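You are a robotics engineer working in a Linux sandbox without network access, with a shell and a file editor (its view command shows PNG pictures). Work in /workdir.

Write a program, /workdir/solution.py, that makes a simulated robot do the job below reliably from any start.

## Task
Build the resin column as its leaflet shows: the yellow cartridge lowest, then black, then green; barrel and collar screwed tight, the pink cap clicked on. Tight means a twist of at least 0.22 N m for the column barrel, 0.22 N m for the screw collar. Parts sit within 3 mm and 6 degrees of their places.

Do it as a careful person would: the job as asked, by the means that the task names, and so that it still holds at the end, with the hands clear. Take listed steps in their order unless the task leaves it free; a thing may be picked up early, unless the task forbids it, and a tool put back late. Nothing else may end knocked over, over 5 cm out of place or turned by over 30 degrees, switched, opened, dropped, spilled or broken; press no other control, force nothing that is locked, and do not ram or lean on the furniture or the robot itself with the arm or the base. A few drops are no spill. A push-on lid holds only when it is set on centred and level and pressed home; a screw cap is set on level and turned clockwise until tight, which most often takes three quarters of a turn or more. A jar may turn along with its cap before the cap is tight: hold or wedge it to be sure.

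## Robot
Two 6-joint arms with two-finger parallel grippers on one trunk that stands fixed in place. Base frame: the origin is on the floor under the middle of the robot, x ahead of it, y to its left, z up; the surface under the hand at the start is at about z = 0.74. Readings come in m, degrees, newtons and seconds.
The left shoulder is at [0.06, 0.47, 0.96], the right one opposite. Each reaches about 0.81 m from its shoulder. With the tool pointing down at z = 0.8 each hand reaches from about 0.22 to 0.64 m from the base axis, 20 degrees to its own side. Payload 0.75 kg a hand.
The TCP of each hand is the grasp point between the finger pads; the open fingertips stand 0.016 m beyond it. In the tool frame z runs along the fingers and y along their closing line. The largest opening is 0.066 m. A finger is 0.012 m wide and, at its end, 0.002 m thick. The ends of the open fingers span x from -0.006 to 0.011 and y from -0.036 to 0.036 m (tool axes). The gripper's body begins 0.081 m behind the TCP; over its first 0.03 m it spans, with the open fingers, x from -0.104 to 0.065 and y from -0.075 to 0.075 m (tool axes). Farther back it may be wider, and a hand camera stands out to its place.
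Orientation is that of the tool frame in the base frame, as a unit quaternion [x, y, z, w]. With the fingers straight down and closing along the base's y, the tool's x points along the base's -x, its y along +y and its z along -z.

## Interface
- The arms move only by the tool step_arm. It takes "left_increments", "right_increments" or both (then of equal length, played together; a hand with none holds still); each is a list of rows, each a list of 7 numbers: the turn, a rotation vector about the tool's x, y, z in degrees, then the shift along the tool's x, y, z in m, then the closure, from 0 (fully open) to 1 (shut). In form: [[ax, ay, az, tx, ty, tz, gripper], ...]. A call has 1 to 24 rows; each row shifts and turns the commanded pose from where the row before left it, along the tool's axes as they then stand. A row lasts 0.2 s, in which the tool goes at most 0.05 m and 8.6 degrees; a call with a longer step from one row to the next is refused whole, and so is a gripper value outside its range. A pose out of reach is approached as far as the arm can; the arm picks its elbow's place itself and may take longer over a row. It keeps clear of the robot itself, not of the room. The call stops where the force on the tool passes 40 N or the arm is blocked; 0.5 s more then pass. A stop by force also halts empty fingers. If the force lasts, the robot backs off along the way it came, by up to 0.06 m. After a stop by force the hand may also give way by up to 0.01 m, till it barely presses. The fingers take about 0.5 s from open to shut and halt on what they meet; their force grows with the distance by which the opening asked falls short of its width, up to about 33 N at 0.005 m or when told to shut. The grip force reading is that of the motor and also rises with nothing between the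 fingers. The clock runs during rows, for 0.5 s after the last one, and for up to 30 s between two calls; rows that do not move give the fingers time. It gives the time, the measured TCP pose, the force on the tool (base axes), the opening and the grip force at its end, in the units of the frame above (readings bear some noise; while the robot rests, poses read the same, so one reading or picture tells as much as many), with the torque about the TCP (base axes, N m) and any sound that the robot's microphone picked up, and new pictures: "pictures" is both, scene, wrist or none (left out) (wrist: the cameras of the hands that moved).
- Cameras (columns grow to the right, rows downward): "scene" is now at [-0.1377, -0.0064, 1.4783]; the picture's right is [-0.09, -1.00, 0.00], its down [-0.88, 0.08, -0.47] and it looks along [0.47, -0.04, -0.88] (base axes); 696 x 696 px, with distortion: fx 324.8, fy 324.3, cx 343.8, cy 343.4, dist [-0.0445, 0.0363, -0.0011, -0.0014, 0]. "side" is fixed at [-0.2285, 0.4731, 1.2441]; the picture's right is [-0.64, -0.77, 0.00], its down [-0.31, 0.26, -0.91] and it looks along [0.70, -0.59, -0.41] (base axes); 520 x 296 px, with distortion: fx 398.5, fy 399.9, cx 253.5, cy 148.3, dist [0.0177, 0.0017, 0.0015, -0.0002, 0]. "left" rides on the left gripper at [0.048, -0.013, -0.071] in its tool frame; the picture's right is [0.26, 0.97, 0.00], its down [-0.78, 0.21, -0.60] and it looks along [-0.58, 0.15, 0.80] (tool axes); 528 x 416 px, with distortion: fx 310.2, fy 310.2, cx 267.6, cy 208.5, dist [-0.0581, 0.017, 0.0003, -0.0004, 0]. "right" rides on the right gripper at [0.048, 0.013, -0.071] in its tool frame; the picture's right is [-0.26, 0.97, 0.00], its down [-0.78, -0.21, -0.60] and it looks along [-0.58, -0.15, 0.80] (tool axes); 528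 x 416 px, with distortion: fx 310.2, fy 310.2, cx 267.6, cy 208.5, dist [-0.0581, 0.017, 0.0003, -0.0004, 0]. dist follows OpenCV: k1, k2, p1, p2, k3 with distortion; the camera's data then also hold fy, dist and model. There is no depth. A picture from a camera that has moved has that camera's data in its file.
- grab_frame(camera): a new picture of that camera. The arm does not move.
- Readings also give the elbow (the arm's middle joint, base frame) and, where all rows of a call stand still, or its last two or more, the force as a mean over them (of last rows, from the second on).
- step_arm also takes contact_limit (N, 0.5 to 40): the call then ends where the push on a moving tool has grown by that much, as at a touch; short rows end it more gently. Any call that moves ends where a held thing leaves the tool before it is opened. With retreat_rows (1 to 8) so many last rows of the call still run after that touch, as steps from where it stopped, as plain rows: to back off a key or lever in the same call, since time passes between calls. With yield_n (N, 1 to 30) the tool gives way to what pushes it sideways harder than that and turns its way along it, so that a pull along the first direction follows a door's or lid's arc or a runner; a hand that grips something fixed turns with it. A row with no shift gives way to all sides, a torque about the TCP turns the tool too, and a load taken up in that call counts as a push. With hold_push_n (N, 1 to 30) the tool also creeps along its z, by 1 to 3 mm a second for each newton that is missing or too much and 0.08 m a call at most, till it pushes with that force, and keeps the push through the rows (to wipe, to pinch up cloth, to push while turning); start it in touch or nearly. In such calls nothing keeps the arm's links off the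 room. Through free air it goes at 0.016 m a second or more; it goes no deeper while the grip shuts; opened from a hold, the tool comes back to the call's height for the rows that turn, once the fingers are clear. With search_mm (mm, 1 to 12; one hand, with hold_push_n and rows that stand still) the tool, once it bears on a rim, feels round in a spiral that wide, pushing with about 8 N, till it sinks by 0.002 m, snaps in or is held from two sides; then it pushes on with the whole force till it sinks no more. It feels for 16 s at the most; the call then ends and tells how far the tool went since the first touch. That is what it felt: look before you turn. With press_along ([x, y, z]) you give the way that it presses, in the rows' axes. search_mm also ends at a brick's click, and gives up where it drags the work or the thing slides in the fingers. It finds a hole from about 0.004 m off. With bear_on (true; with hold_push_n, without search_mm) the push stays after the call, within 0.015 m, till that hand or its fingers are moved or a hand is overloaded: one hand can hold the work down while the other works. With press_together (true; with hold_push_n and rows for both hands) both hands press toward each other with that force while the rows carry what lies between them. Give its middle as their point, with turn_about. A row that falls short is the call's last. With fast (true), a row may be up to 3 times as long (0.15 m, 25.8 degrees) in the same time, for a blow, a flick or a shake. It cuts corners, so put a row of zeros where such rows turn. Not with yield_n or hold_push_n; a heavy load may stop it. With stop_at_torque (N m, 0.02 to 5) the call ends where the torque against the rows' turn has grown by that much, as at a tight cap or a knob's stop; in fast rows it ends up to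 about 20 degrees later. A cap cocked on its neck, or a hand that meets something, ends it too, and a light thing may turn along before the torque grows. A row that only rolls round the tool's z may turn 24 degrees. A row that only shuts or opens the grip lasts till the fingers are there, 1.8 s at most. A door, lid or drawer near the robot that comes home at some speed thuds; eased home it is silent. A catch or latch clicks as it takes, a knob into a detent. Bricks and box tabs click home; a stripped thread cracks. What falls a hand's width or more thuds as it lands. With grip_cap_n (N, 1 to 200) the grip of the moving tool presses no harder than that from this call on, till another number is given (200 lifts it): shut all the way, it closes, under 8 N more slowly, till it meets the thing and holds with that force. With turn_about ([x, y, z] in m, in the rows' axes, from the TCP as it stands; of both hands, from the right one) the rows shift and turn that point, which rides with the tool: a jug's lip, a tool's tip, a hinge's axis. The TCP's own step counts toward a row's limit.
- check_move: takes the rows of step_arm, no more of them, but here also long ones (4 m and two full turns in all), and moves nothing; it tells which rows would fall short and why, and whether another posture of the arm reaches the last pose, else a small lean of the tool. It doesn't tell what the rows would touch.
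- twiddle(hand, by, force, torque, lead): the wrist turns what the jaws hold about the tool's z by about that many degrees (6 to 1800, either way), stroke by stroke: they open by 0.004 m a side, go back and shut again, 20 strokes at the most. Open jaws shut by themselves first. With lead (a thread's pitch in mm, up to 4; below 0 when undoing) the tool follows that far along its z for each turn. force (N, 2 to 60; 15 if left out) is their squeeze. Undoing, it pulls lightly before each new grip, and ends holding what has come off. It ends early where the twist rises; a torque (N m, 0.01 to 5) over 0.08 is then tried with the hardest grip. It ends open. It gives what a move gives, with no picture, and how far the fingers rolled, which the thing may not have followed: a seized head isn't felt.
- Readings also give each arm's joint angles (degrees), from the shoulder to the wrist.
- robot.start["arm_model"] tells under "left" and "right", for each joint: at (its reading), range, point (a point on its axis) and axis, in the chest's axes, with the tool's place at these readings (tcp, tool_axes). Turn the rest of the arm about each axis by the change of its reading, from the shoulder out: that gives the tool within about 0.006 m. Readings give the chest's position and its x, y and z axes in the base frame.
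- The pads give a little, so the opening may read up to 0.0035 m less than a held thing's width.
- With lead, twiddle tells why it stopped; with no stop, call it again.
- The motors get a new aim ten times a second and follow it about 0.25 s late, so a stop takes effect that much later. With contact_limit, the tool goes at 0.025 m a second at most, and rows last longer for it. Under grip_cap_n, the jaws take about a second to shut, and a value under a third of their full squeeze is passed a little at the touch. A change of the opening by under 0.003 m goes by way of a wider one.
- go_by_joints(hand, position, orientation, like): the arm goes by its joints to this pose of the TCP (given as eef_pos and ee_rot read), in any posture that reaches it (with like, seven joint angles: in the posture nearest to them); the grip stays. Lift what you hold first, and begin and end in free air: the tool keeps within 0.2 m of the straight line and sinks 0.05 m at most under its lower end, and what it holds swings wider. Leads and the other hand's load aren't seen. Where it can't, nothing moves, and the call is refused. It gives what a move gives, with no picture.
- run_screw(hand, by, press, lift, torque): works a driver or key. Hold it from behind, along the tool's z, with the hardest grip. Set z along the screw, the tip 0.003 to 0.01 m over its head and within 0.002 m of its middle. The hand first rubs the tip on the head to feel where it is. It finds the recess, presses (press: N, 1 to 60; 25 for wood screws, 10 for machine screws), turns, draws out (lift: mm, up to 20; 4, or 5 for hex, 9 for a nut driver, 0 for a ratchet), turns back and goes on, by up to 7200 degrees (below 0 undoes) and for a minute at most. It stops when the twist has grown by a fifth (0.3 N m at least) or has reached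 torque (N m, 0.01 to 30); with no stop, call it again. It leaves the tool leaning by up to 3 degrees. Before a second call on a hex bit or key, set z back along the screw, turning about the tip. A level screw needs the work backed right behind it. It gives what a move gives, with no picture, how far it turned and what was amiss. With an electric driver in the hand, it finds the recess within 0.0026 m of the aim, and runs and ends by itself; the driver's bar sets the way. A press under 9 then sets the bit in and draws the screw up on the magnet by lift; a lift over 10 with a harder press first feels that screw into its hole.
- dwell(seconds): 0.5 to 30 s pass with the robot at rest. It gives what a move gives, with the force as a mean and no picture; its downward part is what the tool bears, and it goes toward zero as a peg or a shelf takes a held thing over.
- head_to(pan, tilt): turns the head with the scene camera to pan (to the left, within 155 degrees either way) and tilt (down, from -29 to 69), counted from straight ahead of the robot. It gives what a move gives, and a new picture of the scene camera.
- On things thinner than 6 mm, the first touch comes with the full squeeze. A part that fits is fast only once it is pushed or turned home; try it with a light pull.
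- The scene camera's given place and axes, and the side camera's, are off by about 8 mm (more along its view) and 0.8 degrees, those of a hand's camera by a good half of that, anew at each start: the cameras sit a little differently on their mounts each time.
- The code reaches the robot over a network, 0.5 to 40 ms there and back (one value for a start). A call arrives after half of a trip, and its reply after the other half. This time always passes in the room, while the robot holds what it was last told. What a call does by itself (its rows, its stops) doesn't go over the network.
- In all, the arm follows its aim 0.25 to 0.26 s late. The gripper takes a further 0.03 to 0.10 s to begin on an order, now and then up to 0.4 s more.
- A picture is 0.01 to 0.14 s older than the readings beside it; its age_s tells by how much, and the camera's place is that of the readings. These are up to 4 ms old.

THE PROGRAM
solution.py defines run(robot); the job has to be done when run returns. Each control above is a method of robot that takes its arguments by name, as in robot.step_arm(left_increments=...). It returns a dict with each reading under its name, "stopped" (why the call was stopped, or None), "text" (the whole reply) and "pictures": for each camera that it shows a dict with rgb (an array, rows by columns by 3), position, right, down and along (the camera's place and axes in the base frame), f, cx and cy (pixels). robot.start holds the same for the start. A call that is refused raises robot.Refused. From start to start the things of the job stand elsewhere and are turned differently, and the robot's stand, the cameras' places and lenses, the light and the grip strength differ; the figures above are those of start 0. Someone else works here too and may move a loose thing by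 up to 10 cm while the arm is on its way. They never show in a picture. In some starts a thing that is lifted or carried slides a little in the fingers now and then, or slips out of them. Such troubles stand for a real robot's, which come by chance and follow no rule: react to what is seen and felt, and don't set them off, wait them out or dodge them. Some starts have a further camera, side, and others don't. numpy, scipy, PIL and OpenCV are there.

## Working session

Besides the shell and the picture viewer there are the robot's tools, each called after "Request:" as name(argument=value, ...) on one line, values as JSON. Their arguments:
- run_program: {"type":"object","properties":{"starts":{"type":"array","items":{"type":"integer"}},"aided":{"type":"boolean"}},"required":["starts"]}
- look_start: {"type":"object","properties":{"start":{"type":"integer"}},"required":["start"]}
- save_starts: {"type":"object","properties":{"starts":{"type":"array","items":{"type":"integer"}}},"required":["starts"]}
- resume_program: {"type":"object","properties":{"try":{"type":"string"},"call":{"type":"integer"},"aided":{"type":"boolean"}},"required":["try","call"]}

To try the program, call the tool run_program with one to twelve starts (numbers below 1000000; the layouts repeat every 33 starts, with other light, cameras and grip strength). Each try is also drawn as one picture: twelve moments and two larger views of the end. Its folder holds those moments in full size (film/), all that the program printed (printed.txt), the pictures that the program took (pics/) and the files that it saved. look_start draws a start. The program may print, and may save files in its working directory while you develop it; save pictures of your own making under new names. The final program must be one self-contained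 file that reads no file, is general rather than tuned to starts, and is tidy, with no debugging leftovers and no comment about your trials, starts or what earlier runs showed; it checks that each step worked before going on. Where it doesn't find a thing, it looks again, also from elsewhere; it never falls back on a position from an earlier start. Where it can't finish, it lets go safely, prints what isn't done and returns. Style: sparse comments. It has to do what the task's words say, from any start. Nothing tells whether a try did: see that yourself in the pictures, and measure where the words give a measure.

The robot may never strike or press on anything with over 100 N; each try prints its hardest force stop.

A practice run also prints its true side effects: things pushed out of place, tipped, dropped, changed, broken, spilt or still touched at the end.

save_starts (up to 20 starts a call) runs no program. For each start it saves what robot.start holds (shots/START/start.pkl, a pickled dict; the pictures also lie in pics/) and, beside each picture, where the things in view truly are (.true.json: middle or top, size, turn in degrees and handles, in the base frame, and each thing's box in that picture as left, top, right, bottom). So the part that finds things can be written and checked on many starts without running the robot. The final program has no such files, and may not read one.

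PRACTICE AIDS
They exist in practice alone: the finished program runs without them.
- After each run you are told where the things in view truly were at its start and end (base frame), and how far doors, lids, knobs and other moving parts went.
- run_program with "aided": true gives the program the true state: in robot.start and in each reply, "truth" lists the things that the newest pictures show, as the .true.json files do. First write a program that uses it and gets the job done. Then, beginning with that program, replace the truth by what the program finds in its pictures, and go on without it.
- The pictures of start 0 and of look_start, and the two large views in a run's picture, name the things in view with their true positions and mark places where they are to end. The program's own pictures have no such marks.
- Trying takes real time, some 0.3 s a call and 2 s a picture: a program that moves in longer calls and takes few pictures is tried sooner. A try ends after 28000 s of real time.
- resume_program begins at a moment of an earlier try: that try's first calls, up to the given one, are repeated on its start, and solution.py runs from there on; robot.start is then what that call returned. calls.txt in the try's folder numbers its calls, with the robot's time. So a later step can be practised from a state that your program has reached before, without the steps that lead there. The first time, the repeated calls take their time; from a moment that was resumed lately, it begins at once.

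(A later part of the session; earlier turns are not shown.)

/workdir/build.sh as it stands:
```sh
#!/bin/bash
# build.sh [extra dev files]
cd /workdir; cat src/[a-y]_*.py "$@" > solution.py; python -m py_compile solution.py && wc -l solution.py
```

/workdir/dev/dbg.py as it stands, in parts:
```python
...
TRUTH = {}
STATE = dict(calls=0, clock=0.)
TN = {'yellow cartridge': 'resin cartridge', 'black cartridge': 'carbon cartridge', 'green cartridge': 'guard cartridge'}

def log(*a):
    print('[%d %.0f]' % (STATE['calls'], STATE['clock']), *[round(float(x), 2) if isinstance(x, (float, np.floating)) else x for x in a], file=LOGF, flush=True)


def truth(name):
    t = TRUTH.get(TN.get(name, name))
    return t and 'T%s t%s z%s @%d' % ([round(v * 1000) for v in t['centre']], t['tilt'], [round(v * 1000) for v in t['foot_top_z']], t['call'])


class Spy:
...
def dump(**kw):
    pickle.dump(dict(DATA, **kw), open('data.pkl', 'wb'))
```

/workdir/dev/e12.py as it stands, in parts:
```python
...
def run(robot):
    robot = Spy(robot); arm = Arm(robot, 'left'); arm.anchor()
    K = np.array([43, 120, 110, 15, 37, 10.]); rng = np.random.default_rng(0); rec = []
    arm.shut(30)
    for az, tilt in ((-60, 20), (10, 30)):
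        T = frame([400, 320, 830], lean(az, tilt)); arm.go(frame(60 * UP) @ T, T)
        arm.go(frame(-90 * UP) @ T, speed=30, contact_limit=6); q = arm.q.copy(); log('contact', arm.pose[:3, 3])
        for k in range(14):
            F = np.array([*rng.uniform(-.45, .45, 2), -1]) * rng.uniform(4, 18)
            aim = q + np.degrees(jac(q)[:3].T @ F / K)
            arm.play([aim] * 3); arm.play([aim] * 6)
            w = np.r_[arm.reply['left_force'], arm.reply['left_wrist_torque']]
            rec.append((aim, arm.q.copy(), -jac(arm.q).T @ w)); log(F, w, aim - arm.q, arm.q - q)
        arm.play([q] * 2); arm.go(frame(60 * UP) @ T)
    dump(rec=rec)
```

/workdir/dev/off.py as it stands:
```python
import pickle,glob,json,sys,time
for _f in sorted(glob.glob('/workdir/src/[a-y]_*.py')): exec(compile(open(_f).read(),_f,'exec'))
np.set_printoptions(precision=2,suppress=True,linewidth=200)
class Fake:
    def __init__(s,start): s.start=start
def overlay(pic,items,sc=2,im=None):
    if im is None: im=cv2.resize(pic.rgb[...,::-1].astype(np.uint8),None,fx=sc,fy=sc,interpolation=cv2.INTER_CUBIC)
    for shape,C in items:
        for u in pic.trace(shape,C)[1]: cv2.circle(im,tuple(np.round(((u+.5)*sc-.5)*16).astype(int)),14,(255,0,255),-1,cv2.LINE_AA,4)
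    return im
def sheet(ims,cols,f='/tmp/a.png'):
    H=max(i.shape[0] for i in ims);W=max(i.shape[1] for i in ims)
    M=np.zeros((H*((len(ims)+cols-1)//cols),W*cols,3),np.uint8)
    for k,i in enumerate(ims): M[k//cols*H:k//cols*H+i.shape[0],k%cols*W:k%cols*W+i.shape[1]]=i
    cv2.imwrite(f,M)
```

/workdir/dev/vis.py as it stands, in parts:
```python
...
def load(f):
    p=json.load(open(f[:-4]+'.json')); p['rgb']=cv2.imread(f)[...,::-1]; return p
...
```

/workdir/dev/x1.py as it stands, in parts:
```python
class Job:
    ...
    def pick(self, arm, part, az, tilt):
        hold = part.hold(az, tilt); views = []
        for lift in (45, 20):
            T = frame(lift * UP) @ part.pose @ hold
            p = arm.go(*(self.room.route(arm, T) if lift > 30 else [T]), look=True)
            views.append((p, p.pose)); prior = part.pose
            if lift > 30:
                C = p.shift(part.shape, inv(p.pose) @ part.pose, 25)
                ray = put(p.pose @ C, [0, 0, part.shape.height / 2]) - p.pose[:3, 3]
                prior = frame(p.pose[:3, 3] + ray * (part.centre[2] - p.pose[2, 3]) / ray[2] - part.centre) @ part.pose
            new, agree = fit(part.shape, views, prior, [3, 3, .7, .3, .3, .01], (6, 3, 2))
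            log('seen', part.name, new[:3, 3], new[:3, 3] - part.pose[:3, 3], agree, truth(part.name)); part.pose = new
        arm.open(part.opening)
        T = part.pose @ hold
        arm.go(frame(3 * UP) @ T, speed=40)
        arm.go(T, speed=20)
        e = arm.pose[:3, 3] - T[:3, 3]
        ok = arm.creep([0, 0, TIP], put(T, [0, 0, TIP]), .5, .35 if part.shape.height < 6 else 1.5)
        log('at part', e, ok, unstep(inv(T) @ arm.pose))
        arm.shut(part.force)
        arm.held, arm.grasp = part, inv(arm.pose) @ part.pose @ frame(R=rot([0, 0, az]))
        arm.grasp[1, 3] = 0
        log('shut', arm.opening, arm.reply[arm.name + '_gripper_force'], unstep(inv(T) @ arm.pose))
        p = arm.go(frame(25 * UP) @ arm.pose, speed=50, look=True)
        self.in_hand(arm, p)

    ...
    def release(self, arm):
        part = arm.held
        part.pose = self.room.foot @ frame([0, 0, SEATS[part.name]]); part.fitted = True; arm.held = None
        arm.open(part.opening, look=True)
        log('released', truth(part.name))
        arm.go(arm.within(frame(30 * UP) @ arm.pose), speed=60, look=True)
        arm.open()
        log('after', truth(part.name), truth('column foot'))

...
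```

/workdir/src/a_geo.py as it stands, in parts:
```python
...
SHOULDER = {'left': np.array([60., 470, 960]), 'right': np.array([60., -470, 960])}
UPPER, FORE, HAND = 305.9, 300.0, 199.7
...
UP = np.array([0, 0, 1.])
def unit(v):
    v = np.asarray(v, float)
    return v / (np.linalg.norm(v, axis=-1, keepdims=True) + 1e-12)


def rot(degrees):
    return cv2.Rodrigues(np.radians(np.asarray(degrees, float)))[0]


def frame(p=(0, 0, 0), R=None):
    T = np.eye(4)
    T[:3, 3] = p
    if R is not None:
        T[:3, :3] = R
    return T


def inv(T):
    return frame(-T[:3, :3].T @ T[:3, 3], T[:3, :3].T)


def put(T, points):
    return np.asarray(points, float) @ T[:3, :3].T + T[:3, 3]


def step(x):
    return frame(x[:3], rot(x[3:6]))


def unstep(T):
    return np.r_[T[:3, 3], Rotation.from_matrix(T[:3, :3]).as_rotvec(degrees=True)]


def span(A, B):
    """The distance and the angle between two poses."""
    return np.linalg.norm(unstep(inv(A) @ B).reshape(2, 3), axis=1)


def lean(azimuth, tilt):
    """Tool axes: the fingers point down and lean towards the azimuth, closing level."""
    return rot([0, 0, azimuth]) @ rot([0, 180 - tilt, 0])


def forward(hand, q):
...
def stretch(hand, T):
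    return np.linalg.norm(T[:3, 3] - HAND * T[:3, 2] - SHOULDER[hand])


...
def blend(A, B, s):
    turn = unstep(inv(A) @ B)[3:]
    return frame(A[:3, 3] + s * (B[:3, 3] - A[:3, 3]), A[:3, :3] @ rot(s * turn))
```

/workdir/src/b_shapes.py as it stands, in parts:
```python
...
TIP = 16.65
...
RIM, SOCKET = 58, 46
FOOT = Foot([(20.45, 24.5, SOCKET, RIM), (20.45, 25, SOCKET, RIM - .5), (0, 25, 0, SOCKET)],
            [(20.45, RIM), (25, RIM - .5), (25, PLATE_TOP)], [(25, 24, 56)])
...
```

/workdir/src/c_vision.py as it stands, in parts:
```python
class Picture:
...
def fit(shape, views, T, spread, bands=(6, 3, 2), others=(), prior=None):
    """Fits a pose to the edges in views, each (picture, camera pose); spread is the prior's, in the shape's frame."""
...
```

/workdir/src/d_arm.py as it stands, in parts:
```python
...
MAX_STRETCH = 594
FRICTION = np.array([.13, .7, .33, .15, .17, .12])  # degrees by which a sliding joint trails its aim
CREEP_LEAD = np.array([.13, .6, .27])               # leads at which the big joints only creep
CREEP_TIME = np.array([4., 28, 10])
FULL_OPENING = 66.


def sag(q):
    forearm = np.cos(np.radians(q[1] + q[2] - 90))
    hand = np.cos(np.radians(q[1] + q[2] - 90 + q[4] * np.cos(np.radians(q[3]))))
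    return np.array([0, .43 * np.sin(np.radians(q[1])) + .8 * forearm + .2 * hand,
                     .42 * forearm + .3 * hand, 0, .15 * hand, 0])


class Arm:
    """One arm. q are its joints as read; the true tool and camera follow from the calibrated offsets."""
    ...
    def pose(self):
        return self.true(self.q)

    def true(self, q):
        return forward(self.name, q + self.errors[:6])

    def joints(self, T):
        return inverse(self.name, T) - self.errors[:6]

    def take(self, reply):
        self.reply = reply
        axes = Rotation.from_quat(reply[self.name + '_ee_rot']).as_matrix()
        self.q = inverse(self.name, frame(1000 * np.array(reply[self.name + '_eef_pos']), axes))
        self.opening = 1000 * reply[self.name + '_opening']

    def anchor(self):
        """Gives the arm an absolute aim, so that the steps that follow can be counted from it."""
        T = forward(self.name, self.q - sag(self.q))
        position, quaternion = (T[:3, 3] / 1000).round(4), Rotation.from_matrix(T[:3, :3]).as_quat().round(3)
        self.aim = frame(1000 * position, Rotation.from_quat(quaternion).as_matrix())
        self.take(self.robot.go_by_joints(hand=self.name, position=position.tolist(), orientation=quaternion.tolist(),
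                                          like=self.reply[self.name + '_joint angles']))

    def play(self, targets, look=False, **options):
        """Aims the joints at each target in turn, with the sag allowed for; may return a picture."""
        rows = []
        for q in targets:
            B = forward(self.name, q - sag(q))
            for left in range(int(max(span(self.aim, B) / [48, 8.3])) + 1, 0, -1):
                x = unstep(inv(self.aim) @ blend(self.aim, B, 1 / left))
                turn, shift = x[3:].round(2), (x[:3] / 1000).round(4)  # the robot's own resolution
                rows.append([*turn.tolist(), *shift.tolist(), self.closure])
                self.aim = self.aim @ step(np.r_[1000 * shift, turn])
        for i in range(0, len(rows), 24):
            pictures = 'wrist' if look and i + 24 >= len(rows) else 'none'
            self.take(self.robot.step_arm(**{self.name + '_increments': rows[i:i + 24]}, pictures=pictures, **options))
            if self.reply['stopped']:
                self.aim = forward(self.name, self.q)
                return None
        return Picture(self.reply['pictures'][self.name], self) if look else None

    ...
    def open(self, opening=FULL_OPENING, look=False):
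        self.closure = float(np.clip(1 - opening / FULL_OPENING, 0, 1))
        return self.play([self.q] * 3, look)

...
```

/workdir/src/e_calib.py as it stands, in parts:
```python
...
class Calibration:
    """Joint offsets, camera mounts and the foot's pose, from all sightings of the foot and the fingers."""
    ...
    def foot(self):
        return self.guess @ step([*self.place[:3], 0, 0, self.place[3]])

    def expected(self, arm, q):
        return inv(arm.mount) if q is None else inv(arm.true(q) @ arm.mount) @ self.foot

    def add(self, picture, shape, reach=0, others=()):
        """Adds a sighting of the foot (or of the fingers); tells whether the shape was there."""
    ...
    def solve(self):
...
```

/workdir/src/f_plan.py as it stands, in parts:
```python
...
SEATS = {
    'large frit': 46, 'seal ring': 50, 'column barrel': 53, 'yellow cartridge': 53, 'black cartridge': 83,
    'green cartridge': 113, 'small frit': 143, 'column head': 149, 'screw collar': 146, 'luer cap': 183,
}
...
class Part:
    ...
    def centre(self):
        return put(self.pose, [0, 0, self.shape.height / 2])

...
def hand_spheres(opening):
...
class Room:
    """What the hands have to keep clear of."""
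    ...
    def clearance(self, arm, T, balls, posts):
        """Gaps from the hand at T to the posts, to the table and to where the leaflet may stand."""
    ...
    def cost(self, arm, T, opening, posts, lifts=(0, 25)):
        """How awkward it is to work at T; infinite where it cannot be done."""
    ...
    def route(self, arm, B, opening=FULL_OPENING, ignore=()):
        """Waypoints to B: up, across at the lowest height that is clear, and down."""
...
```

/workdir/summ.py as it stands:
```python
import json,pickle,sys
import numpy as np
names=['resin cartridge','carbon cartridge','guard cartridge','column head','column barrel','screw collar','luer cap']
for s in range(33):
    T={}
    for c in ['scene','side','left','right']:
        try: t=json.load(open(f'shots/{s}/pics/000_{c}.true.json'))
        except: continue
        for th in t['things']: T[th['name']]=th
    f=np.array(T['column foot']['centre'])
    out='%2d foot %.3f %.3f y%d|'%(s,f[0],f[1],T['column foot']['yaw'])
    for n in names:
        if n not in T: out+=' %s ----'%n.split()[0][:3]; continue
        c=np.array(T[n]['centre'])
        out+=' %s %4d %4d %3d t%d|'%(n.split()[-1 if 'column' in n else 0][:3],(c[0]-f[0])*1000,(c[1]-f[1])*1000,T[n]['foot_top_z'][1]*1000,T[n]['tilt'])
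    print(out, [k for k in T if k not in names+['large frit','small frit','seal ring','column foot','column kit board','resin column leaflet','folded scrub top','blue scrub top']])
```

```bash
cd /workdir; cut -c1-200 runs/018_start2/log.txt | head -20; cat > /tmp/a.py <<'EOF'
exec(open('/workdir/dev/off.py').read())
R=pickle.load(open(f'runs/018_start2/data.pkl','rb'))['rec']
D=np.array([x[0]-x[1] for x in R]); T=np.array([x[2] for x in R])
for j in range(6):
    A=np.c_[np.radians(D[:,j]),np.ones(len(D))]; c=np.linalg.lstsq(A,T[:,j],rcond=None)[0]
    print(j,c,'range',D[:,j].min(),D[:,j].max(),'res',(A@c-T[:,j]).std())
EOF
python /tmp/a.py
```

```text
[4 10]    REPLY stopped in row 13 (left hand): the force on the tool changed by as much as was asked; the commanded pose now lies on the row's line, as far along as the tool got stopped in row 13 (lef
[4 10] contact [398.2 322.3 766.1]
[6 13] [ 0.56 -0.95 -4.57] [-0.3   1.5   5.1   0.    0.23  0.  ] [-0.1   0.83  0.1  -0.11  0.41  0.01] [-0.22 -0.1   0.18  0.24 -0.41 -0.01]
[7 15]    REPLY stopped in row 4 (left hand): the force on the tool passed its limit at 46 N (the readings are from after the stop); the commanded pose is now the measured one stops so far: 1, the har
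[8 16]    REPLY stopped in row 5 (left hand): the force on the tool passed its limit at 46 N (the readings are from after the stop); the commanded pose is now the measured one stops so far: 2, the har
[8 16] [ -7.3    4.73 -16.78] [-2.7   2.1   9.1   0.14  0.11 -0.03] [1.04 4.1  3.09 1.64 1.12 0.16] [-0.35 -0.39  0.57  1.66  0.62 -0.16]
[9 17]    REPLY None stops so far: 2, the hardest at 46 N
[10 19]    REPLY None stops so far: 2, the hardest at 46 N
[10 19] [  1.11   2.4  -11.61] [-10.2   -2.2   27.    -0.02   0.37   0.02] [ 1.65  2.33  0.5  -0.04 -0.71  0.91] [-0.35 -0.34  0.59  1.54  0.25 -0.91]
[11 20]    REPLY None stops so far: 2, the hardest at 46 N
[12 22]    REPLY None stops so far: 2, the hardest at 46 N
[12 22] [ 1.58  1.15 -4.04] [-4.    0.4   0.3  -0.05  0.1  -0.01] [ 0.1   0.92  0.02 -0.79 -0.28  0.75] [ 0.73 -0.33  0.12  1.28 -0.25 -0.75]
[13 23]    REPLY None stops so far: 2, the hardest at 46 N
[14 25]    REPLY None stops so far: 2, the hardest at 46 N
[14 25] [  4.57  -5.97 -14.22] [-8.8  12.6  24.9   0.3   0.35 -0.15] [-2.55  1.94 -0.26  0.44  0.2  -1.05] [ 0.76 -0.02  0.29 -1.01 -0.63  1.05]
[15 26]    REPLY None stops so far: 2, the hardest at 46 N
[16 28]    REPLY None stops so far: 2, the hardest at 46 N
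[16 28] [ -3.38   3.79 -11.58] [ 8.6  -4.5  21.5  -0.04 -0.07  0.04] [ 0.48  2.6   1.82  1.21  0.98 -0.3 ] [ 0.56 -0.18  0.37  1.04 -0.32  0.3 ]
[17 29]    REPLY None stops so far: 2, the hardest at 46 N
[18 31]    REPLY None stops so far: 2, the hardest at 46 N
0 [66.74 -0.02] range -2.546171500100149 2.6823903807611877 res 0.4170236731542338
1 [194.49  -1.31] range 0.8287881058805411 4.097273519822082 res 2.350167779073111
2 [197.28  -1.2 ] range -0.2559765087832062 3.543378042378251 res 2.33050093049306
3 [12.22 -0.28] range -0.7935632371510692 2.9584293640726003 res 0.7407873693192417
4 [94.29 -0.47] range -1.4903235352088195 1.1192709879508165 res 0.4724651861356729
5 [3.53 0.05] range -2.454743158856161 1.2215355894821158 res 0.07980253652329998
```

```bash
cd /workdir; grep -n "REPLY stopped" runs/018_start2/log.txt | cut -c1-60; cat > /tmp/a.py <<'EOF'
exec(open('/workdir/dev/off.py').read())
from scipy.optimize import least_squares
R=pickle.load(open(f'runs/018_start2/data.pkl','rb'))['rec']
R=[x for i,x in enumerate(R) if i!=1]
D=np.array([x[0]-x[1] for x in R]); T=np.array([x[2] for x in R])
for j in range(6):
    A=np.c_[np.radians(D[:,j]),np.ones(len(D))]; r=least_squares(lambda c:A@c-T[:,j],[50,0],loss='soft_l1',f_scale=.2)
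    print(j,r.x,'range',D[:,j].min(),D[:,j].max(),'res',np.median(abs(r.fun)),r.fun.std())
EOF
python /tmp/a.py
```

```text
1:[4 10]    REPLY stopped in row 13 (left hand): the force o
4:[7 15]    REPLY stopped in row 4 (left hand): the force on
5:[8 16]    REPLY stopped in row 5 (left hand): the force on
46:[36 63]    REPLY stopped in row 15 (left hand): the force
0 [68.38  0.07] range -2.546171500100149 2.6823903807611877 res 0.19336138607227094 0.3110029739565547
1 [264.54  -3.33] range 0.8287881058805411 3.72044108962055 res 0.5774830327622407 1.0530436745725111
2 [227.25  -1.66] range -0.2559765087832062 3.543378042378251 res 1.1602376649915875 1.3803082424489466
3 [ 5.62 -0.11] range -0.7935632371510692 2.9584293640726003 res 0.3364684110742015 0.7616242035271853
4 [105.56  -0.36] range -1.4903235352088195 0.9826779710267637 res 0.1643780790023417 0.3155137953043989
5 [3.64 0.05] range -2.454743158856161 1.2215355894821158 res 0.05769821889150041 0.08000715970218976
```

```bash
cd /workdir; cat >> /tmp/a.py <<'EOF'
np.set_printoptions(formatter={'float':lambda v:'%5.2f'%v})
for d,t in zip(D,T): print(d,t)
EOF
python /tmp/a.py | tail -27; grep -v REPLY runs/018_start2/log.txt | tail -8 | cut -c1-150
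```

```text
[-0.10  0.83  0.10 -0.11  0.41  0.01] [-0.46  1.51  0.46  0.05 -0.10  0.07]
[ 1.65  2.33  0.50 -0.04 -0.71  0.91] [ 2.21  7.61  0.74  0.60 -2.17  0.13]
[ 0.10  0.92  0.02 -0.79 -0.28  0.75] [ 0.44 -0.74 -1.80 -0.08 -0.81  0.03]
[-2.55  1.94 -0.26  0.44  0.20 -1.05] [-2.88  6.40 -0.84 -0.63 -0.60 -0.09]
[ 0.48  2.60  1.82  1.21  0.98 -0.30] [ 0.26  9.75  8.54  1.01  1.52  0.02]
[-0.53  1.03  0.29 -0.09  0.17 -0.39] [-0.11  1.41  0.77  0.04  0.12 -0.03]
[-0.15  2.89  2.19  1.13  0.94 -0.70] [ 0.17  9.49  9.08  1.12  1.94  0.05]
[-0.61  2.95  1.04  0.54 -0.09 -0.78] [-0.62 11.17  3.28  0.18 -0.66 -0.08]
[ 2.03  1.91 -0.07  0.40 -1.49  0.37] [ 2.64  5.90 -2.13  0.26 -3.16  0.09]
[-0.26  1.02  0.09 -0.15 -0.16  0.10] [-0.10  1.37 -1.12 -0.19 -0.57 -0.03]
[ 0.20  1.43  0.20  0.34 -0.26 -0.25] [ 0.48  2.60 -1.04  0.05 -1.06  0.07]
[ 2.68  3.25  1.96  1.20 -0.07  1.22] [ 3.10 12.04  8.29  1.64 -0.10  0.21]
[-0.13  1.75  0.80  0.50  0.58 -0.13] [-0.79  5.23  3.59  0.33  0.65  0.03]
[-0.70  1.56  0.76  0.22 -0.82 -0.62] [-0.92  4.40  0.16 -0.15 -1.61 -0.13]
[-1.07  1.89  0.34  2.43 -0.72 -2.45] [-1.74  4.95 -2.70  0.20 -2.41 -0.19]
[ 0.43  3.45  3.51 -0.51 -0.28 -1.09] [ 0.96 12.90 11.74 -1.83 -0.91 -0.08]
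[ 0.33  1.11  0.88 -0.70  0.02  1.22] [ 0.70  4.08  1.85 -0.17 -0.18  0.07]
[-2.33  2.00  1.04  0.74 -1.16 -1.36] [-2.91  4.84  1.30 -0.41 -2.67 -0.18]
[-0.38  0.87  0.41  1.98  0.09 -1.67] [-0.59  0.31 -0.56  0.14 -0.34  0.06]
[-0.39  1.04  0.80  1.82 -0.10 -1.75] [-0.05  0.88 -0.48 -0.00 -0.37 -0.07]
[-0.65  2.25  1.20  0.79 -0.81 -0.98] [-0.62  7.71  2.32 -0.27 -1.77  0.04]
[ 1.46  2.15  2.08  0.40  0.38 -0.49] [ 1.84  6.87  6.67 -0.79  0.35  0.15]
[-0.13  3.72  3.54  0.46 -1.07 -1.82] [-0.68 13.57 11.35 -1.81 -2.00 -0.10]
[ 2.14  2.47  1.99  0.77  0.78 -0.51] [ 2.52  7.05  7.47 -0.88  0.89  0.18]
[ 0.79  3.60  2.54  0.68 -0.56 -1.04] [ 0.91 11.31  9.79 -1.34 -0.79  0.09]
[ 1.10  2.30  0.61  2.96 -0.08 -2.45] [ 0.89  4.85 -0.99  0.17 -0.60 -0.02]
[ 0.23  2.93  1.86  1.64 -0.36 -2.24] [ 0.40  8.14  5.20 -0.84 -0.94 -0.09]
[50 84] [-0.45 -1.43 -5.27] [-2.4   1.3   3.9   0.11 -0.03 -0.02] [-0.39  1.04  0.8   1.82 -0.1  -1.75] [-0.35 -0.15 -0.37 -2.31 -0.85  1.75]
[52 86] [  0.97  -2.43 -13.41] [-3.9   3.2  23.8   0.16  0.05  0.14] [-0.65  2.25  1.2   0.79 -0.81 -0.98] [-0.26 -0.1  -0.35 -1.74 -1.02  0.98]
[54 90] [-2.46  3.63 -9.11] [ 5.   -7.9  13.8  -0.17 -0.02  0.08] [ 1.46  2.15  2.08  0.4   0.38 -0.49] [-0.3  -0.17 -0.2  -2.41 -0.57  0.49]
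[56 92] [ -6.03   1.97 -16.98] [12.1  -3.2  30.    0.05 -0.32 -0.11] [-0.13  3.72  3.54  0.46 -1.07 -1.82] [-0.19 -0.17 -0.41 -3.87 -0.74  1.82]
[58 95] [ -0.59   4.5  -11.  ] [  5.8  -10.1   13.    -0.32  -0.04   0.02] [ 2.14  2.47  1.99  0.77  0.78 -0.51] [-0.2  -0.25 -0.16 -2.7  -0.69  0.51]
[60 98] [ -1.21   1.94 -17.93] [ 8.4  -6.6  24.5  -0.09 -0.21  0.04] [ 0.79  3.6   2.54  0.68 -0.56 -1.04] [-0.15 -0.25 -0.23 -3.17 -0.78  1.04]
[62 101] [  5.9   -0.53 -14.61] [-10.8    2.3   19.     0.     0.22   0.  ] [ 1.1   2.3   0.61  2.96 -0.08 -2.45] [-0.15 -0.2  -0.32 -3.26 -0.76  2.45
[64 104] [ -0.03   0.4  -15.  ] [ 1.8  -1.7  20.7   0.02 -0.06 -0.1 ] [ 0.23  2.93  1.86  1.64 -0.36 -2.24] [-0.06 -0.27 -0.28 -3.36 -0.97  2.24]
```

```bash
cd /workdir; python - <<'EOF'
s=open('src/d_arm.py').read()
s=s.replace('''CREEP_LEAD = np.array([.13, .6, .27])               # leads at which the big joints only creep
CREEP_TIME = np.array([4., 28, 10])
''','''STIFFNESS = np.array([68, 265, 227, 50, 105, 5.])   # N m a radian
''')
a=s.index('    def play(self'); 
s=s[:a]+'''    def jacobian(self, q, point):
        """Motion of a point of the tool frame (mm) and of the tool's axes (degrees) for a degree of each joint."""
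        T = self.true(q)
        moved = [self.true(q + d) for d in np.eye(6) / 100]
        return 100 * np.array([np.r_[put(B, point) - put(T, point), T[:3, :3] @ unstep(inv(T) @ B)[3:]] for B in moved]).T

    def strain(self, q, point, push, twist=0):
        """Joint leads that press a point down with push (N) and twist it clockwise (N m)."""
        J = self.jacobian(q, point)
        return -np.degrees((np.degrees(J[2]) / 1000 * push + J[5] * twist) / STIFFNESS)

    def send(self, rows, look=False, **options):
        for i in range(0, len(rows), 24):
            pictures = 'wrist' if look and i + 24 >= len(rows) else 'none'
            batch = [row + [self.closure] for row in rows[i:i + 24]]
            self.take(self.robot.step_arm(**{self.name + '_increments': batch}, pictures=pictures, **options))
            if self.reply['stopped']:
                self.aim = forward(self.name, self.q)
                raise Stopped(self.reply['stopped'])
        return Picture(self.reply['pictures'][self.name], self) if look else None

    def play(self, targets, look=False, **options):
        """Aims the joints at each target in turn, with the sag allowed for; may return a picture."""
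        rows = []
        for q in targets:
            B = forward(self.name, q - sag(q))
            for left in range(int(max(span(self.aim, B) / [48, 8.3])) + 1, 0, -1):
                x = unstep(inv(self.aim) @ blend(self.aim, B, 1 / left))
                turn, shift = x[3:].round(2), (x[:3] / 1000).round(4)  # the robot's own resolution
                rows.append([*turn.tolist(), *shift.tolist()])
                self.aim = self.aim @ step(np.r_[1000 * shift, turn])
        return self.send(rows, look, **options)

    def follow(self, poses, look=False, push=0, **options):
        """Goes through the poses, one a row, leading each joint by its friction."""
        path = np.array([self.q] + [self.joints(T) for T in poses])
        lead, targets = np.zeros(6), []
        for q, change in zip(path[1:], np.diff(path, axis=0)):
            lead = np.where(abs(change) > .02, np.sign(change) * FRICTION, lead)
            extra = self.strain(q, [0, 0, TIP], push) if push else 0
            targets += [q - change + .8 * lead + extra] * (not targets) + [q + lead + extra]
        return self.play(targets + targets[-1:] + [path[-1]], look, **options)

    def go(self, *waypoints, speed=120, look=False, **options):
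        poses, A = [], self.pose
        for B in waypoints:
            n = int(max(span(A, B) * [1, 4]) / speed * 5) + 2
            poses += [self.within(blend(A, B, s * (.5 + s * (1.5 - s)))) for s in np.arange(1, n + 1) / n]
            A = B
        return self.follow(poses, look, **options)

    def within(self, T):
        w = T[:3, 3] - HAND * T[:3, 2] - SHOULDER[self.name]
        excess = np.linalg.norm(w) - MAX_STRETCH - 4
        return frame(-max(excess, 0) * unit(w * [1, 1, 0])) @ T

    def settle(self, point, goal, level=.5, height=.8, tries=10):
        """Nudges the big joints till a point of the tool frame is at the goal."""
        trim = np.zeros(3)
        for attempt in range(tries):
            miss = goal - put(self.pose, point)
            if np.hypot(miss[0], miss[1]) < level * (1 + attempt / tries) and abs(miss[2]) < height:
                return True
            J = self.jacobian(self.q, point)[:3, :3]
            turn = np.linalg.solve(J, miss)
            needed = np.linalg.norm(J * turn / [[level], [level], [height]], axis=0) > .6
            trim = .7 * trim + .3 * turn * needed * (attempt > 0)
            lead = (np.sign(turn) * FRICTION[:3] + trim) * needed
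            target = self.q + np.r_[turn, 0, 0, 0]
            self.play([target + np.r_[lead, 0, 0, 0]] * 2 + [target])
        return False

    def wait(self, rows=1, look=False, **options):
        return self.send([[0.] * 6] * rows, look, **options)

    def open(self, opening=FULL_OPENING, look=False):
        self.closure = float(np.clip(1 - opening / FULL_OPENING, 0, 1))
        return self.wait(3, look)

    def shut(self, force, look=False):
        self.closure = 1.
        return self.wait(5, look, grip_cap_n=force)
'''
s=s.replace('''def sag(q):''','''class Stopped(Exception):
    pass


def sag(q):''')
open('src/d_arm.py','w').write(s)
EOF
cat > dev/x2.py <<'EOF'


class Job:
    def __init__(self, robot):
        self.robot = robot
        self.arms = [Arm(robot, name) for name in SHOULDER]
        self.parts = {name: Part(name) for name in SEATS}
        c = TRUTH['column foot']['centre']
        self.calibration = Calibration(self.arms, frame([c[0] * 1000, c[1] * 1000, 748]))
        self.room = Room(self.parts.values(), self.calibration.foot)
        for p in self.parts.values():
            t = TRUTH.get(TN.get(p.name, p.name))
            if t: p.pose = frame([t['centre'][0] * 1000, t['centre'][1] * 1000, t['foot_top_z'][0] * 1000])

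    def bearing(self, arm, point):
        d = point - SHOULDER[arm.name]
        return np.degrees(np.arctan2(d[1], d[0]))

    def park(self, arm):
        side = np.sign(SHOULDER[arm.name][1])
        arm.go(frame([330, side * 400, 1030], lean(-15 * side, 10)), speed=200)

    def calibrate(self, arm):
        side = np.sign(SHOULDER[arm.name][1])
        cal = self.calibration; old = cal.foot
        for opening in (66, 36):
            if opening == 66:
                p = arm.go(frame([560, side * 330, 1130], lean(-10 * side, 55)), speed=200, look=True)
            else:
                p = arm.open(opening, look=True)
            log('fingers', cal.add(p, p.fingers, 30), arm.errors[6:])
        arm.open()
        for az, tilt, roll, dist in ((0, 0, 0, 230), (0, 5, 0, 150), (40, 20, 0, 150), (-40, 20, 0, 150), (0, 15, 70, 150), (0, 15, -70, 150), (0, 30, 0, 150)):
            target = put(cal.foot, [0, 0, 45])
            for more in range(0, 50, 5):
                R = lean(self.bearing(arm, target) + az, tilt + more) @ rot([0, 0, roll])
                C = frame(R=R) @ arm.mount
                T = frame(target - C[:3, :3] @ (dist * np.array([0, -.2, 1])) - C[:3, 3], R)
                if stretch(arm.name, T) < 585: break
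            T[2, 3] = max(T[2, 3], target[2] + 60)
            while min(self.room.clearance(arm, T, hand_spheres(66), self.room.posts())[:2]) < 25: T[2, 3] += 10
            p = arm.go(*self.room.route(arm, T), speed=180, look=True)
            e0 = cal.expected(arm, p.q)
            ok = cal.add(p, FOOT, 50 if len(cal.sightings) < 5 else 15)
            log('calib', more, ok, unstep(inv(e0) @ cal.expected(arm, p.q)), arm.errors)
        self.room.foot = cal.foot
        for p in self.parts.values():
            if p.pose is not None: p.pose = cal.foot @ inv(old) @ p.pose
        log('foot', cal.foot[:3, 3])

    def plan(self, arm, part, tilts, mouth):
        posts = self.room.posts([part]); best = (np.inf,)
        seat = self.room.foot @ frame([0, 0, mouth])
        for t in tilts:
            a = min((self.room.cost(arm, part.pose @ part.hold(az, t), part.opening, posts), az) for az in range(-180, 180, 15))
            spread = (30, 0, -30) if part.name in ('column barrel', 'screw collar') else (0,)
            b = min((max(self.room.cost(arm, seat @ part.hold(az + d, t), part.opening, posts, (5, 15)) for d in spread), az) for az in range(-120, 120, 15))
            best = min(best, (a[0] + b[0] + .3 * abs(t), t, a[1], b[1] + spread[0]))
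        log('plan', part.name, best)
        return best

    def pick(self, arm, part, az, tilt):
        hold = part.hold(az, tilt); views = []
        for lift in (45, 20):
            T = frame(lift * UP) @ part.pose @ hold
            p = arm.go(*(self.room.route(arm, T) if lift > 30 else [T]), look=True)
            views.append((p, p.pose)); prior = part.pose
            if lift > 30:
                C = p.shift(part.shape, inv(p.pose) @ part.pose, 25)
                ray = put(p.pose @ C, [0, 0, part.shape.height / 2]) - p.pose[:3, 3]
                prior = frame(p.pose[:3, 3] + ray * (part.centre[2] - p.pose[2, 3]) / ray[2] - part.centre) @ part.pose
            new, agree = fit(part.shape, views, prior, [3, 3, .7, .3, .3, .01], (6, 3, 2))
            log('seen', part.name, new[:3, 3], new[:3, 3] - part.pose[:3, 3], agree, truth(part.name)); part.pose = new
        arm.open(part.opening)
        T = part.pose @ hold
        arm.go(frame(3 * UP) @ T, T, speed=30)
        e = arm.pose[:3, 3] - T[:3, 3]; c = STATE['calls']
        ok = arm.settle([0, 0, TIP], put(T, [0, 0, TIP]), .7, .5 if part.shape.height < 6 else 1.5)
        log('at part', e, ok, STATE['calls'] - c, unstep(inv(T) @ arm.pose))
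        arm.shut(part.force)
        arm.held, arm.grasp = part, inv(arm.pose) @ part.pose @ frame(R=rot([0, 0, az]))
        arm.grasp[1, 3] = 0
        log('shut', arm.opening, arm.reply[arm.name + '_gripper_force'], unstep(inv(T) @ arm.pose))
        p = arm.go(frame(25 * UP) @ arm.pose, speed=50, look=True)
        self.in_hand(arm, p)

    def in_hand(self, arm, p):
        new, agree = fit(arm.held.shape, [(p, arm.mount)], arm.grasp, [1, 1, .7, 1, 1, .01], (6, 3, 2))
        log('in hand', unstep(inv(arm.grasp) @ new), agree, arm.opening, truth(arm.held.name)); arm.grasp = new

    def goal(self, arm, z):
        return self.column @ frame([0, 0, z], rot([0, 0, self.az])) @ inv(arm.grasp)

    def align(self, arm, mouth):
        self.column = self.room.foot; views = []
        barrel = self.parts['column barrel']
        shape, base = (barrel.shape, inv(self.room.foot) @ barrel.pose) if barrel.fitted else (FOOT, np.eye(4))
        for lift in (14, 4):
            T = self.goal(arm, mouth + lift)
            p = arm.go(*(self.room.route(arm, T) if lift > 10 else [T]), speed=120 if lift > 10 else 30, look=True)
            self.in_hand(arm, p); views.append((p, p.pose))
            new, agree = fit(shape, views, self.column @ base, [1, 1, .3, .05, .05, .3], (5, 3, 2), prior=self.room.foot @ base)
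            self.column = new @ inv(base); log('target', unstep(inv(self.room.foot) @ self.column), agree)

    def offset(self, arm):
        T = inv(self.column) @ arm.pose @ arm.grasp
        return np.r_[T[:3, 3], np.degrees(T[:2, 2])]

    def lower(self, arm, z, speed=10, look=False):
        arm.go(self.goal(arm, z), speed=speed, look=look)
        log('lower', z, self.offset(arm), arm.reply[arm.name + '_force'], truth(arm.held.name) if look else '')
        return self.offset(arm)[2]

    def enter(self, arm, mouth, inside, depth):
        for attempt in range(5):
            self.lower(arm, mouth + 2); c = STATE['calls']
            ok = arm.settle(arm.grasp[:3, 3], put(self.column, [0, 0, mouth + 2]), .4, 1)
            log('settled', ok, STATE['calls'] - c, self.offset(arm))
            z = self.lower(arm, mouth - 4, look=True)
            if z < mouth - inside: break
            self.in_hand(arm, arm.go(self.goal(arm, mouth + 3), speed=20, look=True))
        for aim in np.arange(mouth - 8, mouth - depth, -4):
            z = self.lower(arm, aim, look=True)
            if z > aim + 3: break

    def release(self, arm):
        part = arm.held
        part.pose = self.room.foot @ frame([0, 0, SEATS[part.name]]); part.fitted = True; arm.held = None
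        arm.open(part.opening, look=True)
        log('released', truth(part.name))
        arm.go(arm.within(frame(35 * UP) @ arm.pose), speed=60, look=True)
        arm.open()
        log('after', truth(part.name), truth('column foot'))

    def screw(self, arm, part, tilt, fast):
        total = 0; h = arm.name
        def note(tag):
            B = inv(self.column) @ arm.pose
            log(tag, total, 'lag', (self.az - turned - np.degrees(np.arctan2(-B[0, 1], B[1, 1])) + 180) % 360 - 180, put(B, arm.grasp[:3, 3]), arm.reply[h + '_wrist_torque'], arm.reply[h + '_force'], arm.opening,
                truth(part.name), TRUTH[part.name]['yaw'], TRUTH['column foot']['yaw'])
        for k in range(20):
            turned = 0; z0 = self.offset(arm)[2]
            while turned < 60:
                size = 60 if total < fast else 12
                poses = [self.column @ frame([0, 0, z0 - a / 150], rot([0, 0, self.az - a])) @ inv(arm.grasp) for a in turned + np.arange(3, size + .1, 3)]
                turned += size; total += size
                try:
                    arm.follow(poses, push=3, stop_at_torque=.3, look=turned == 60)
                except Stopped:
                    note('stop'); return self.tighten(arm, part)
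                note('stroke')
            z = self.offset(arm)[2]
            arm.open(part.width + 10)
            poses = [self.column @ frame([0, 0, z], rot([0, 0, a])) @ part.hold(0, tilt) for a in np.linspace(self.az - 60, self.az, 9)]
            arm.follow(poses)
            arm.settle([0, 0, TIP], put(poses[-1], [0, 0, TIP]), 1, 1.5)
            arm.shut(part.force); arm.grasp = inv(part.hold(0, tilt))

    def tighten(self, arm, part):
        h = arm.name
        for twist in (0, .15, .25, .25, .35, .35, .45):
            q = arm.q.copy(); A = arm.pose
            arm.play([q + arm.strain(q, [0, 0, TIP], 4, twist)] * 2); arm.wait(5, look=True)
            log('twist', twist, unstep(inv(self.column) @ arm.pose @ inv(A) @ self.column)[3:], arm.reply[h + '_wrist_torque'], arm.reply[h + '_force'], truth(part.name), TRUTH[part.name]['yaw'], TRUTH['column foot']['yaw'])
        arm.play([arm.q] * 2)


def run(robot):
    robot = Spy(robot); job = Job(robot); arm = job.arms[0]
    try:
        for a in job.arms[::-1]:
            a.anchor(); job.park(a)
        job.calibrate(arm)
        for name in SEATS:
            part = job.parts[name]; barrel = job.parts['column barrel']
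            mouth = RIM if not barrel.fitted else {'screw collar': 191, 'luer cap': 191}.get(name, 159)
            c, t, az, job.az = job.plan(arm, part, (10, 15, 20, 25, 30, 35, 40), mouth)
            job.pick(arm, part, az, t)
            job.align(arm, mouth)
            if name == 'column barrel':
                job.enter(arm, mouth, .6, 0); job.screw(arm, part, t, 420)
            elif name == 'screw collar':
                job.lower(arm, 175); job.enter(arm, 167, 2.5, 0); job.enter(arm, 162, 2.5, 24); job.screw(arm, part, t, 120)
            elif name == 'luer cap':
                job.enter(arm, mouth, 2.5, 12)
                for push in (4, 8, 12, 18, 24):
                    q = arm.q.copy(); arm.play([q + arm.strain(q, [0, 0, TIP], push) + [0, .7, .3, 0, 0, 0]] * 2); arm.wait(3, look=True)
                    log('push', push, job.offset(arm), arm.reply['left_force'], truth(name))
                arm.play([arm.q] * 2)
            elif part.shape.height < 6:
                job.enter(arm, mouth, -3, 0)
            else:
                job.enter(arm, mouth, 2.5, 18 if 'cartridge' in name else 14)
            job.release(arm); arm.anchor()
    finally:
        dump()
EOF
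./build.sh dev/dbg.py dev/x2.py; python summ.py | awk '{print}' | cut -c1-250 | grep -E "0\.1[27]0" | head -20
```

```text
911 solution.py
 2 foot 0.470 0.170 y-90| res -124  -45 778 t0| car -195 -108 770 t0| gua -100   13 778 t0| hea   67   98 790 t0| bar   75  171 855 t0| scr   60 -179 768 t0| lue   -9 -175 764 t0| []
 3 foot 0.520 0.120 y-90| res -148   42 778 t0| car   75  137 779 t0| gua -137 -230 778 t0| hea   58  202 791 t0| bar   -3  120 855 t0| scr -191  -39 760 t0| lue  -57   98 764 t0| []
 5 foot 0.470 0.120 y-90| res -195 -181 770 t0| car -187  -19 770 t0| gua   41  102 779 t0| hea  -32  132 791 t0| bar   50  200 855 t0| scr -104 -219 768 t0| lue  -22   76 765 t0| []
 9 foot 0.470 0.120 y-90| res -156  -66 778 t0| car -155  186 779 t0| gua  -36  185 779 t0| hea   62  133 791 t0| bar   -5  121 855 t0| scr -145 -216 768 t0| lue   -6 -197 764 t0| []
10 foot 0.470 0.120 y-90| res  -32 -123 778 t0| car -138  -54 778 t0| gua   94 -103 778 t0| hea  -29  200 791 t0| bar -163   15 854 t0| scr   50 -200 768 t0| lue  111 -146 756 t0| []
12 foot 0.470 0.120 y-90| res   44 -193 778 t0| car   89    3 778 t0| gua   37   88 779 t0| hea -179  185 796 t26| bar   73  141 855 t0| scr -155   28 768 t0| lue   10 -125 764 t0| []
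17 foot 0.470 0.170 y-90| res -132  -30 778 t0| car -189  100 778 t90| gua   18 -104 778 t0| hea   34  182 791 t0| bar   66   99 855 t0| scr -119 -217 768 t0| lue   78 -102 764 t0| []
18 foot 0.520 0.120 y-90| res -162 -160 778 t0| car -196   51 770 t0| gua -133   35 778 t0| hea -180  152 793 t22| bar   59  149 854 t0| scr   -4 -202 768 t0| lue  -30  -76 764 t0| []
23 foot 0.520 0.120 y-90| res  -93  -28 778 t0| car -195  100 774 t90| gua   94  112 778 t0| hea -178  188 797 t30| bar   81 -108 854 t0| scr    1 -158 768 t0| lue  -54 -164 764 t0| []
29 foot 0.520 0.120 y-90| res  -49 -203 778 t0| car -156   44 778 t0| gua -195 -208 770 t0| hea -141  -47 790 t0| bar -196  199 846 t0| scr   36 -167 768 t0| lue   12 -103 764 t0| []
30 foot 0.470 0.170 y-90| res  -29 -100 778 t0| car -118 -202 778 t0| gua -193  -37 774 t90| hea -179   16 796 t25| bar  -10  145 855 t0| scr   67 -138 768 t0| lue -186 -121 756 t0| []
```

```bash
cd /workdir; cat > /tmp/a.py <<'EOF'
exec(open('/workdir/dev/off.py').read())
import os; os.chdir('/tmp')
exec(open('/workdir/dev/dbg.py').read()); exec(open('/workdir/dev/x2.py').read())
for s in (2,9,3,5):
    st=pickle.load(open(f'/workdir/shots/{s}/start.pkl','rb'))
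    for f in glob.glob(f'/workdir/shots/{s}/pics/*.true.json'):
        d=json.load(open(f)); d=d['things'] if isinstance(d,dict) else d
        for t in d: TRUTH[t['name']]=dict(t,call=0)
    job=Job(Fake(st)); arm=job.arms[0]; o=[]
    for name in SEATS:
        part = job.parts[name]; barrel = job.parts['column barrel']
        mouth = RIM if not barrel.fitted else {'screw collar': 191, 'luer cap': 191}.get(name, 159)
        b=job.plan(arm, part, (10, 15, 20, 25, 30, 35, 40), mouth); o.append('%.0f/%s'%(b[0],b[1:]))
        part.pose = job.room.foot @ frame([0, 0, SEATS[part.name]]); part.fitted = True
    print(s,*o)
EOF
time python /tmp/a.py
```

```text
2 30/(10, -30, -30) 21/(10, -60, -30) 8/(10, -15, 0) 5/(10, -45, -30) 4/(10, -60, -30) 9/(10, -60, -30) 33/(10, -105, -30) 5/(10, -30, -30) 17/(30, -45, 0) 14/(15, -45, -30)
9 27/(10, -30, -45) 20/(10, -60, -45) 8/(10, -30, -15) 4/(10, -60, -45) 16/(10, -120, -45) 9/(10, -30, -45) 32/(10, -105, -45) 4/(10, -30, -45) 13/(20, -60, -15) 26/(35, -60, -45)
3 22/(10, -30, -30) 21/(10, -45, -30) 10/(15, -30, 0) 14/(10, -45, -30) 9/(15, -45, -30) 11/(30, -60, -30) 33/(10, -30, -30) 6/(15, -15, -30) 23/(20, 0, 0) 18/(15, -30, -30)
5 27/(10, -30, -45) 20/(10, -60, -45) 8/(10, -15, -15) 5/(10, -75, -45) 6/(10, -60, -45) 6/(15, -30, -45) 32/(10, -105, -45) 4/(10, -30, -45) 15/(25, -60, -15) 49/(30, -90, -45)
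real	0m10.353s
user	0m10.273s
sys	0m0.091s
```

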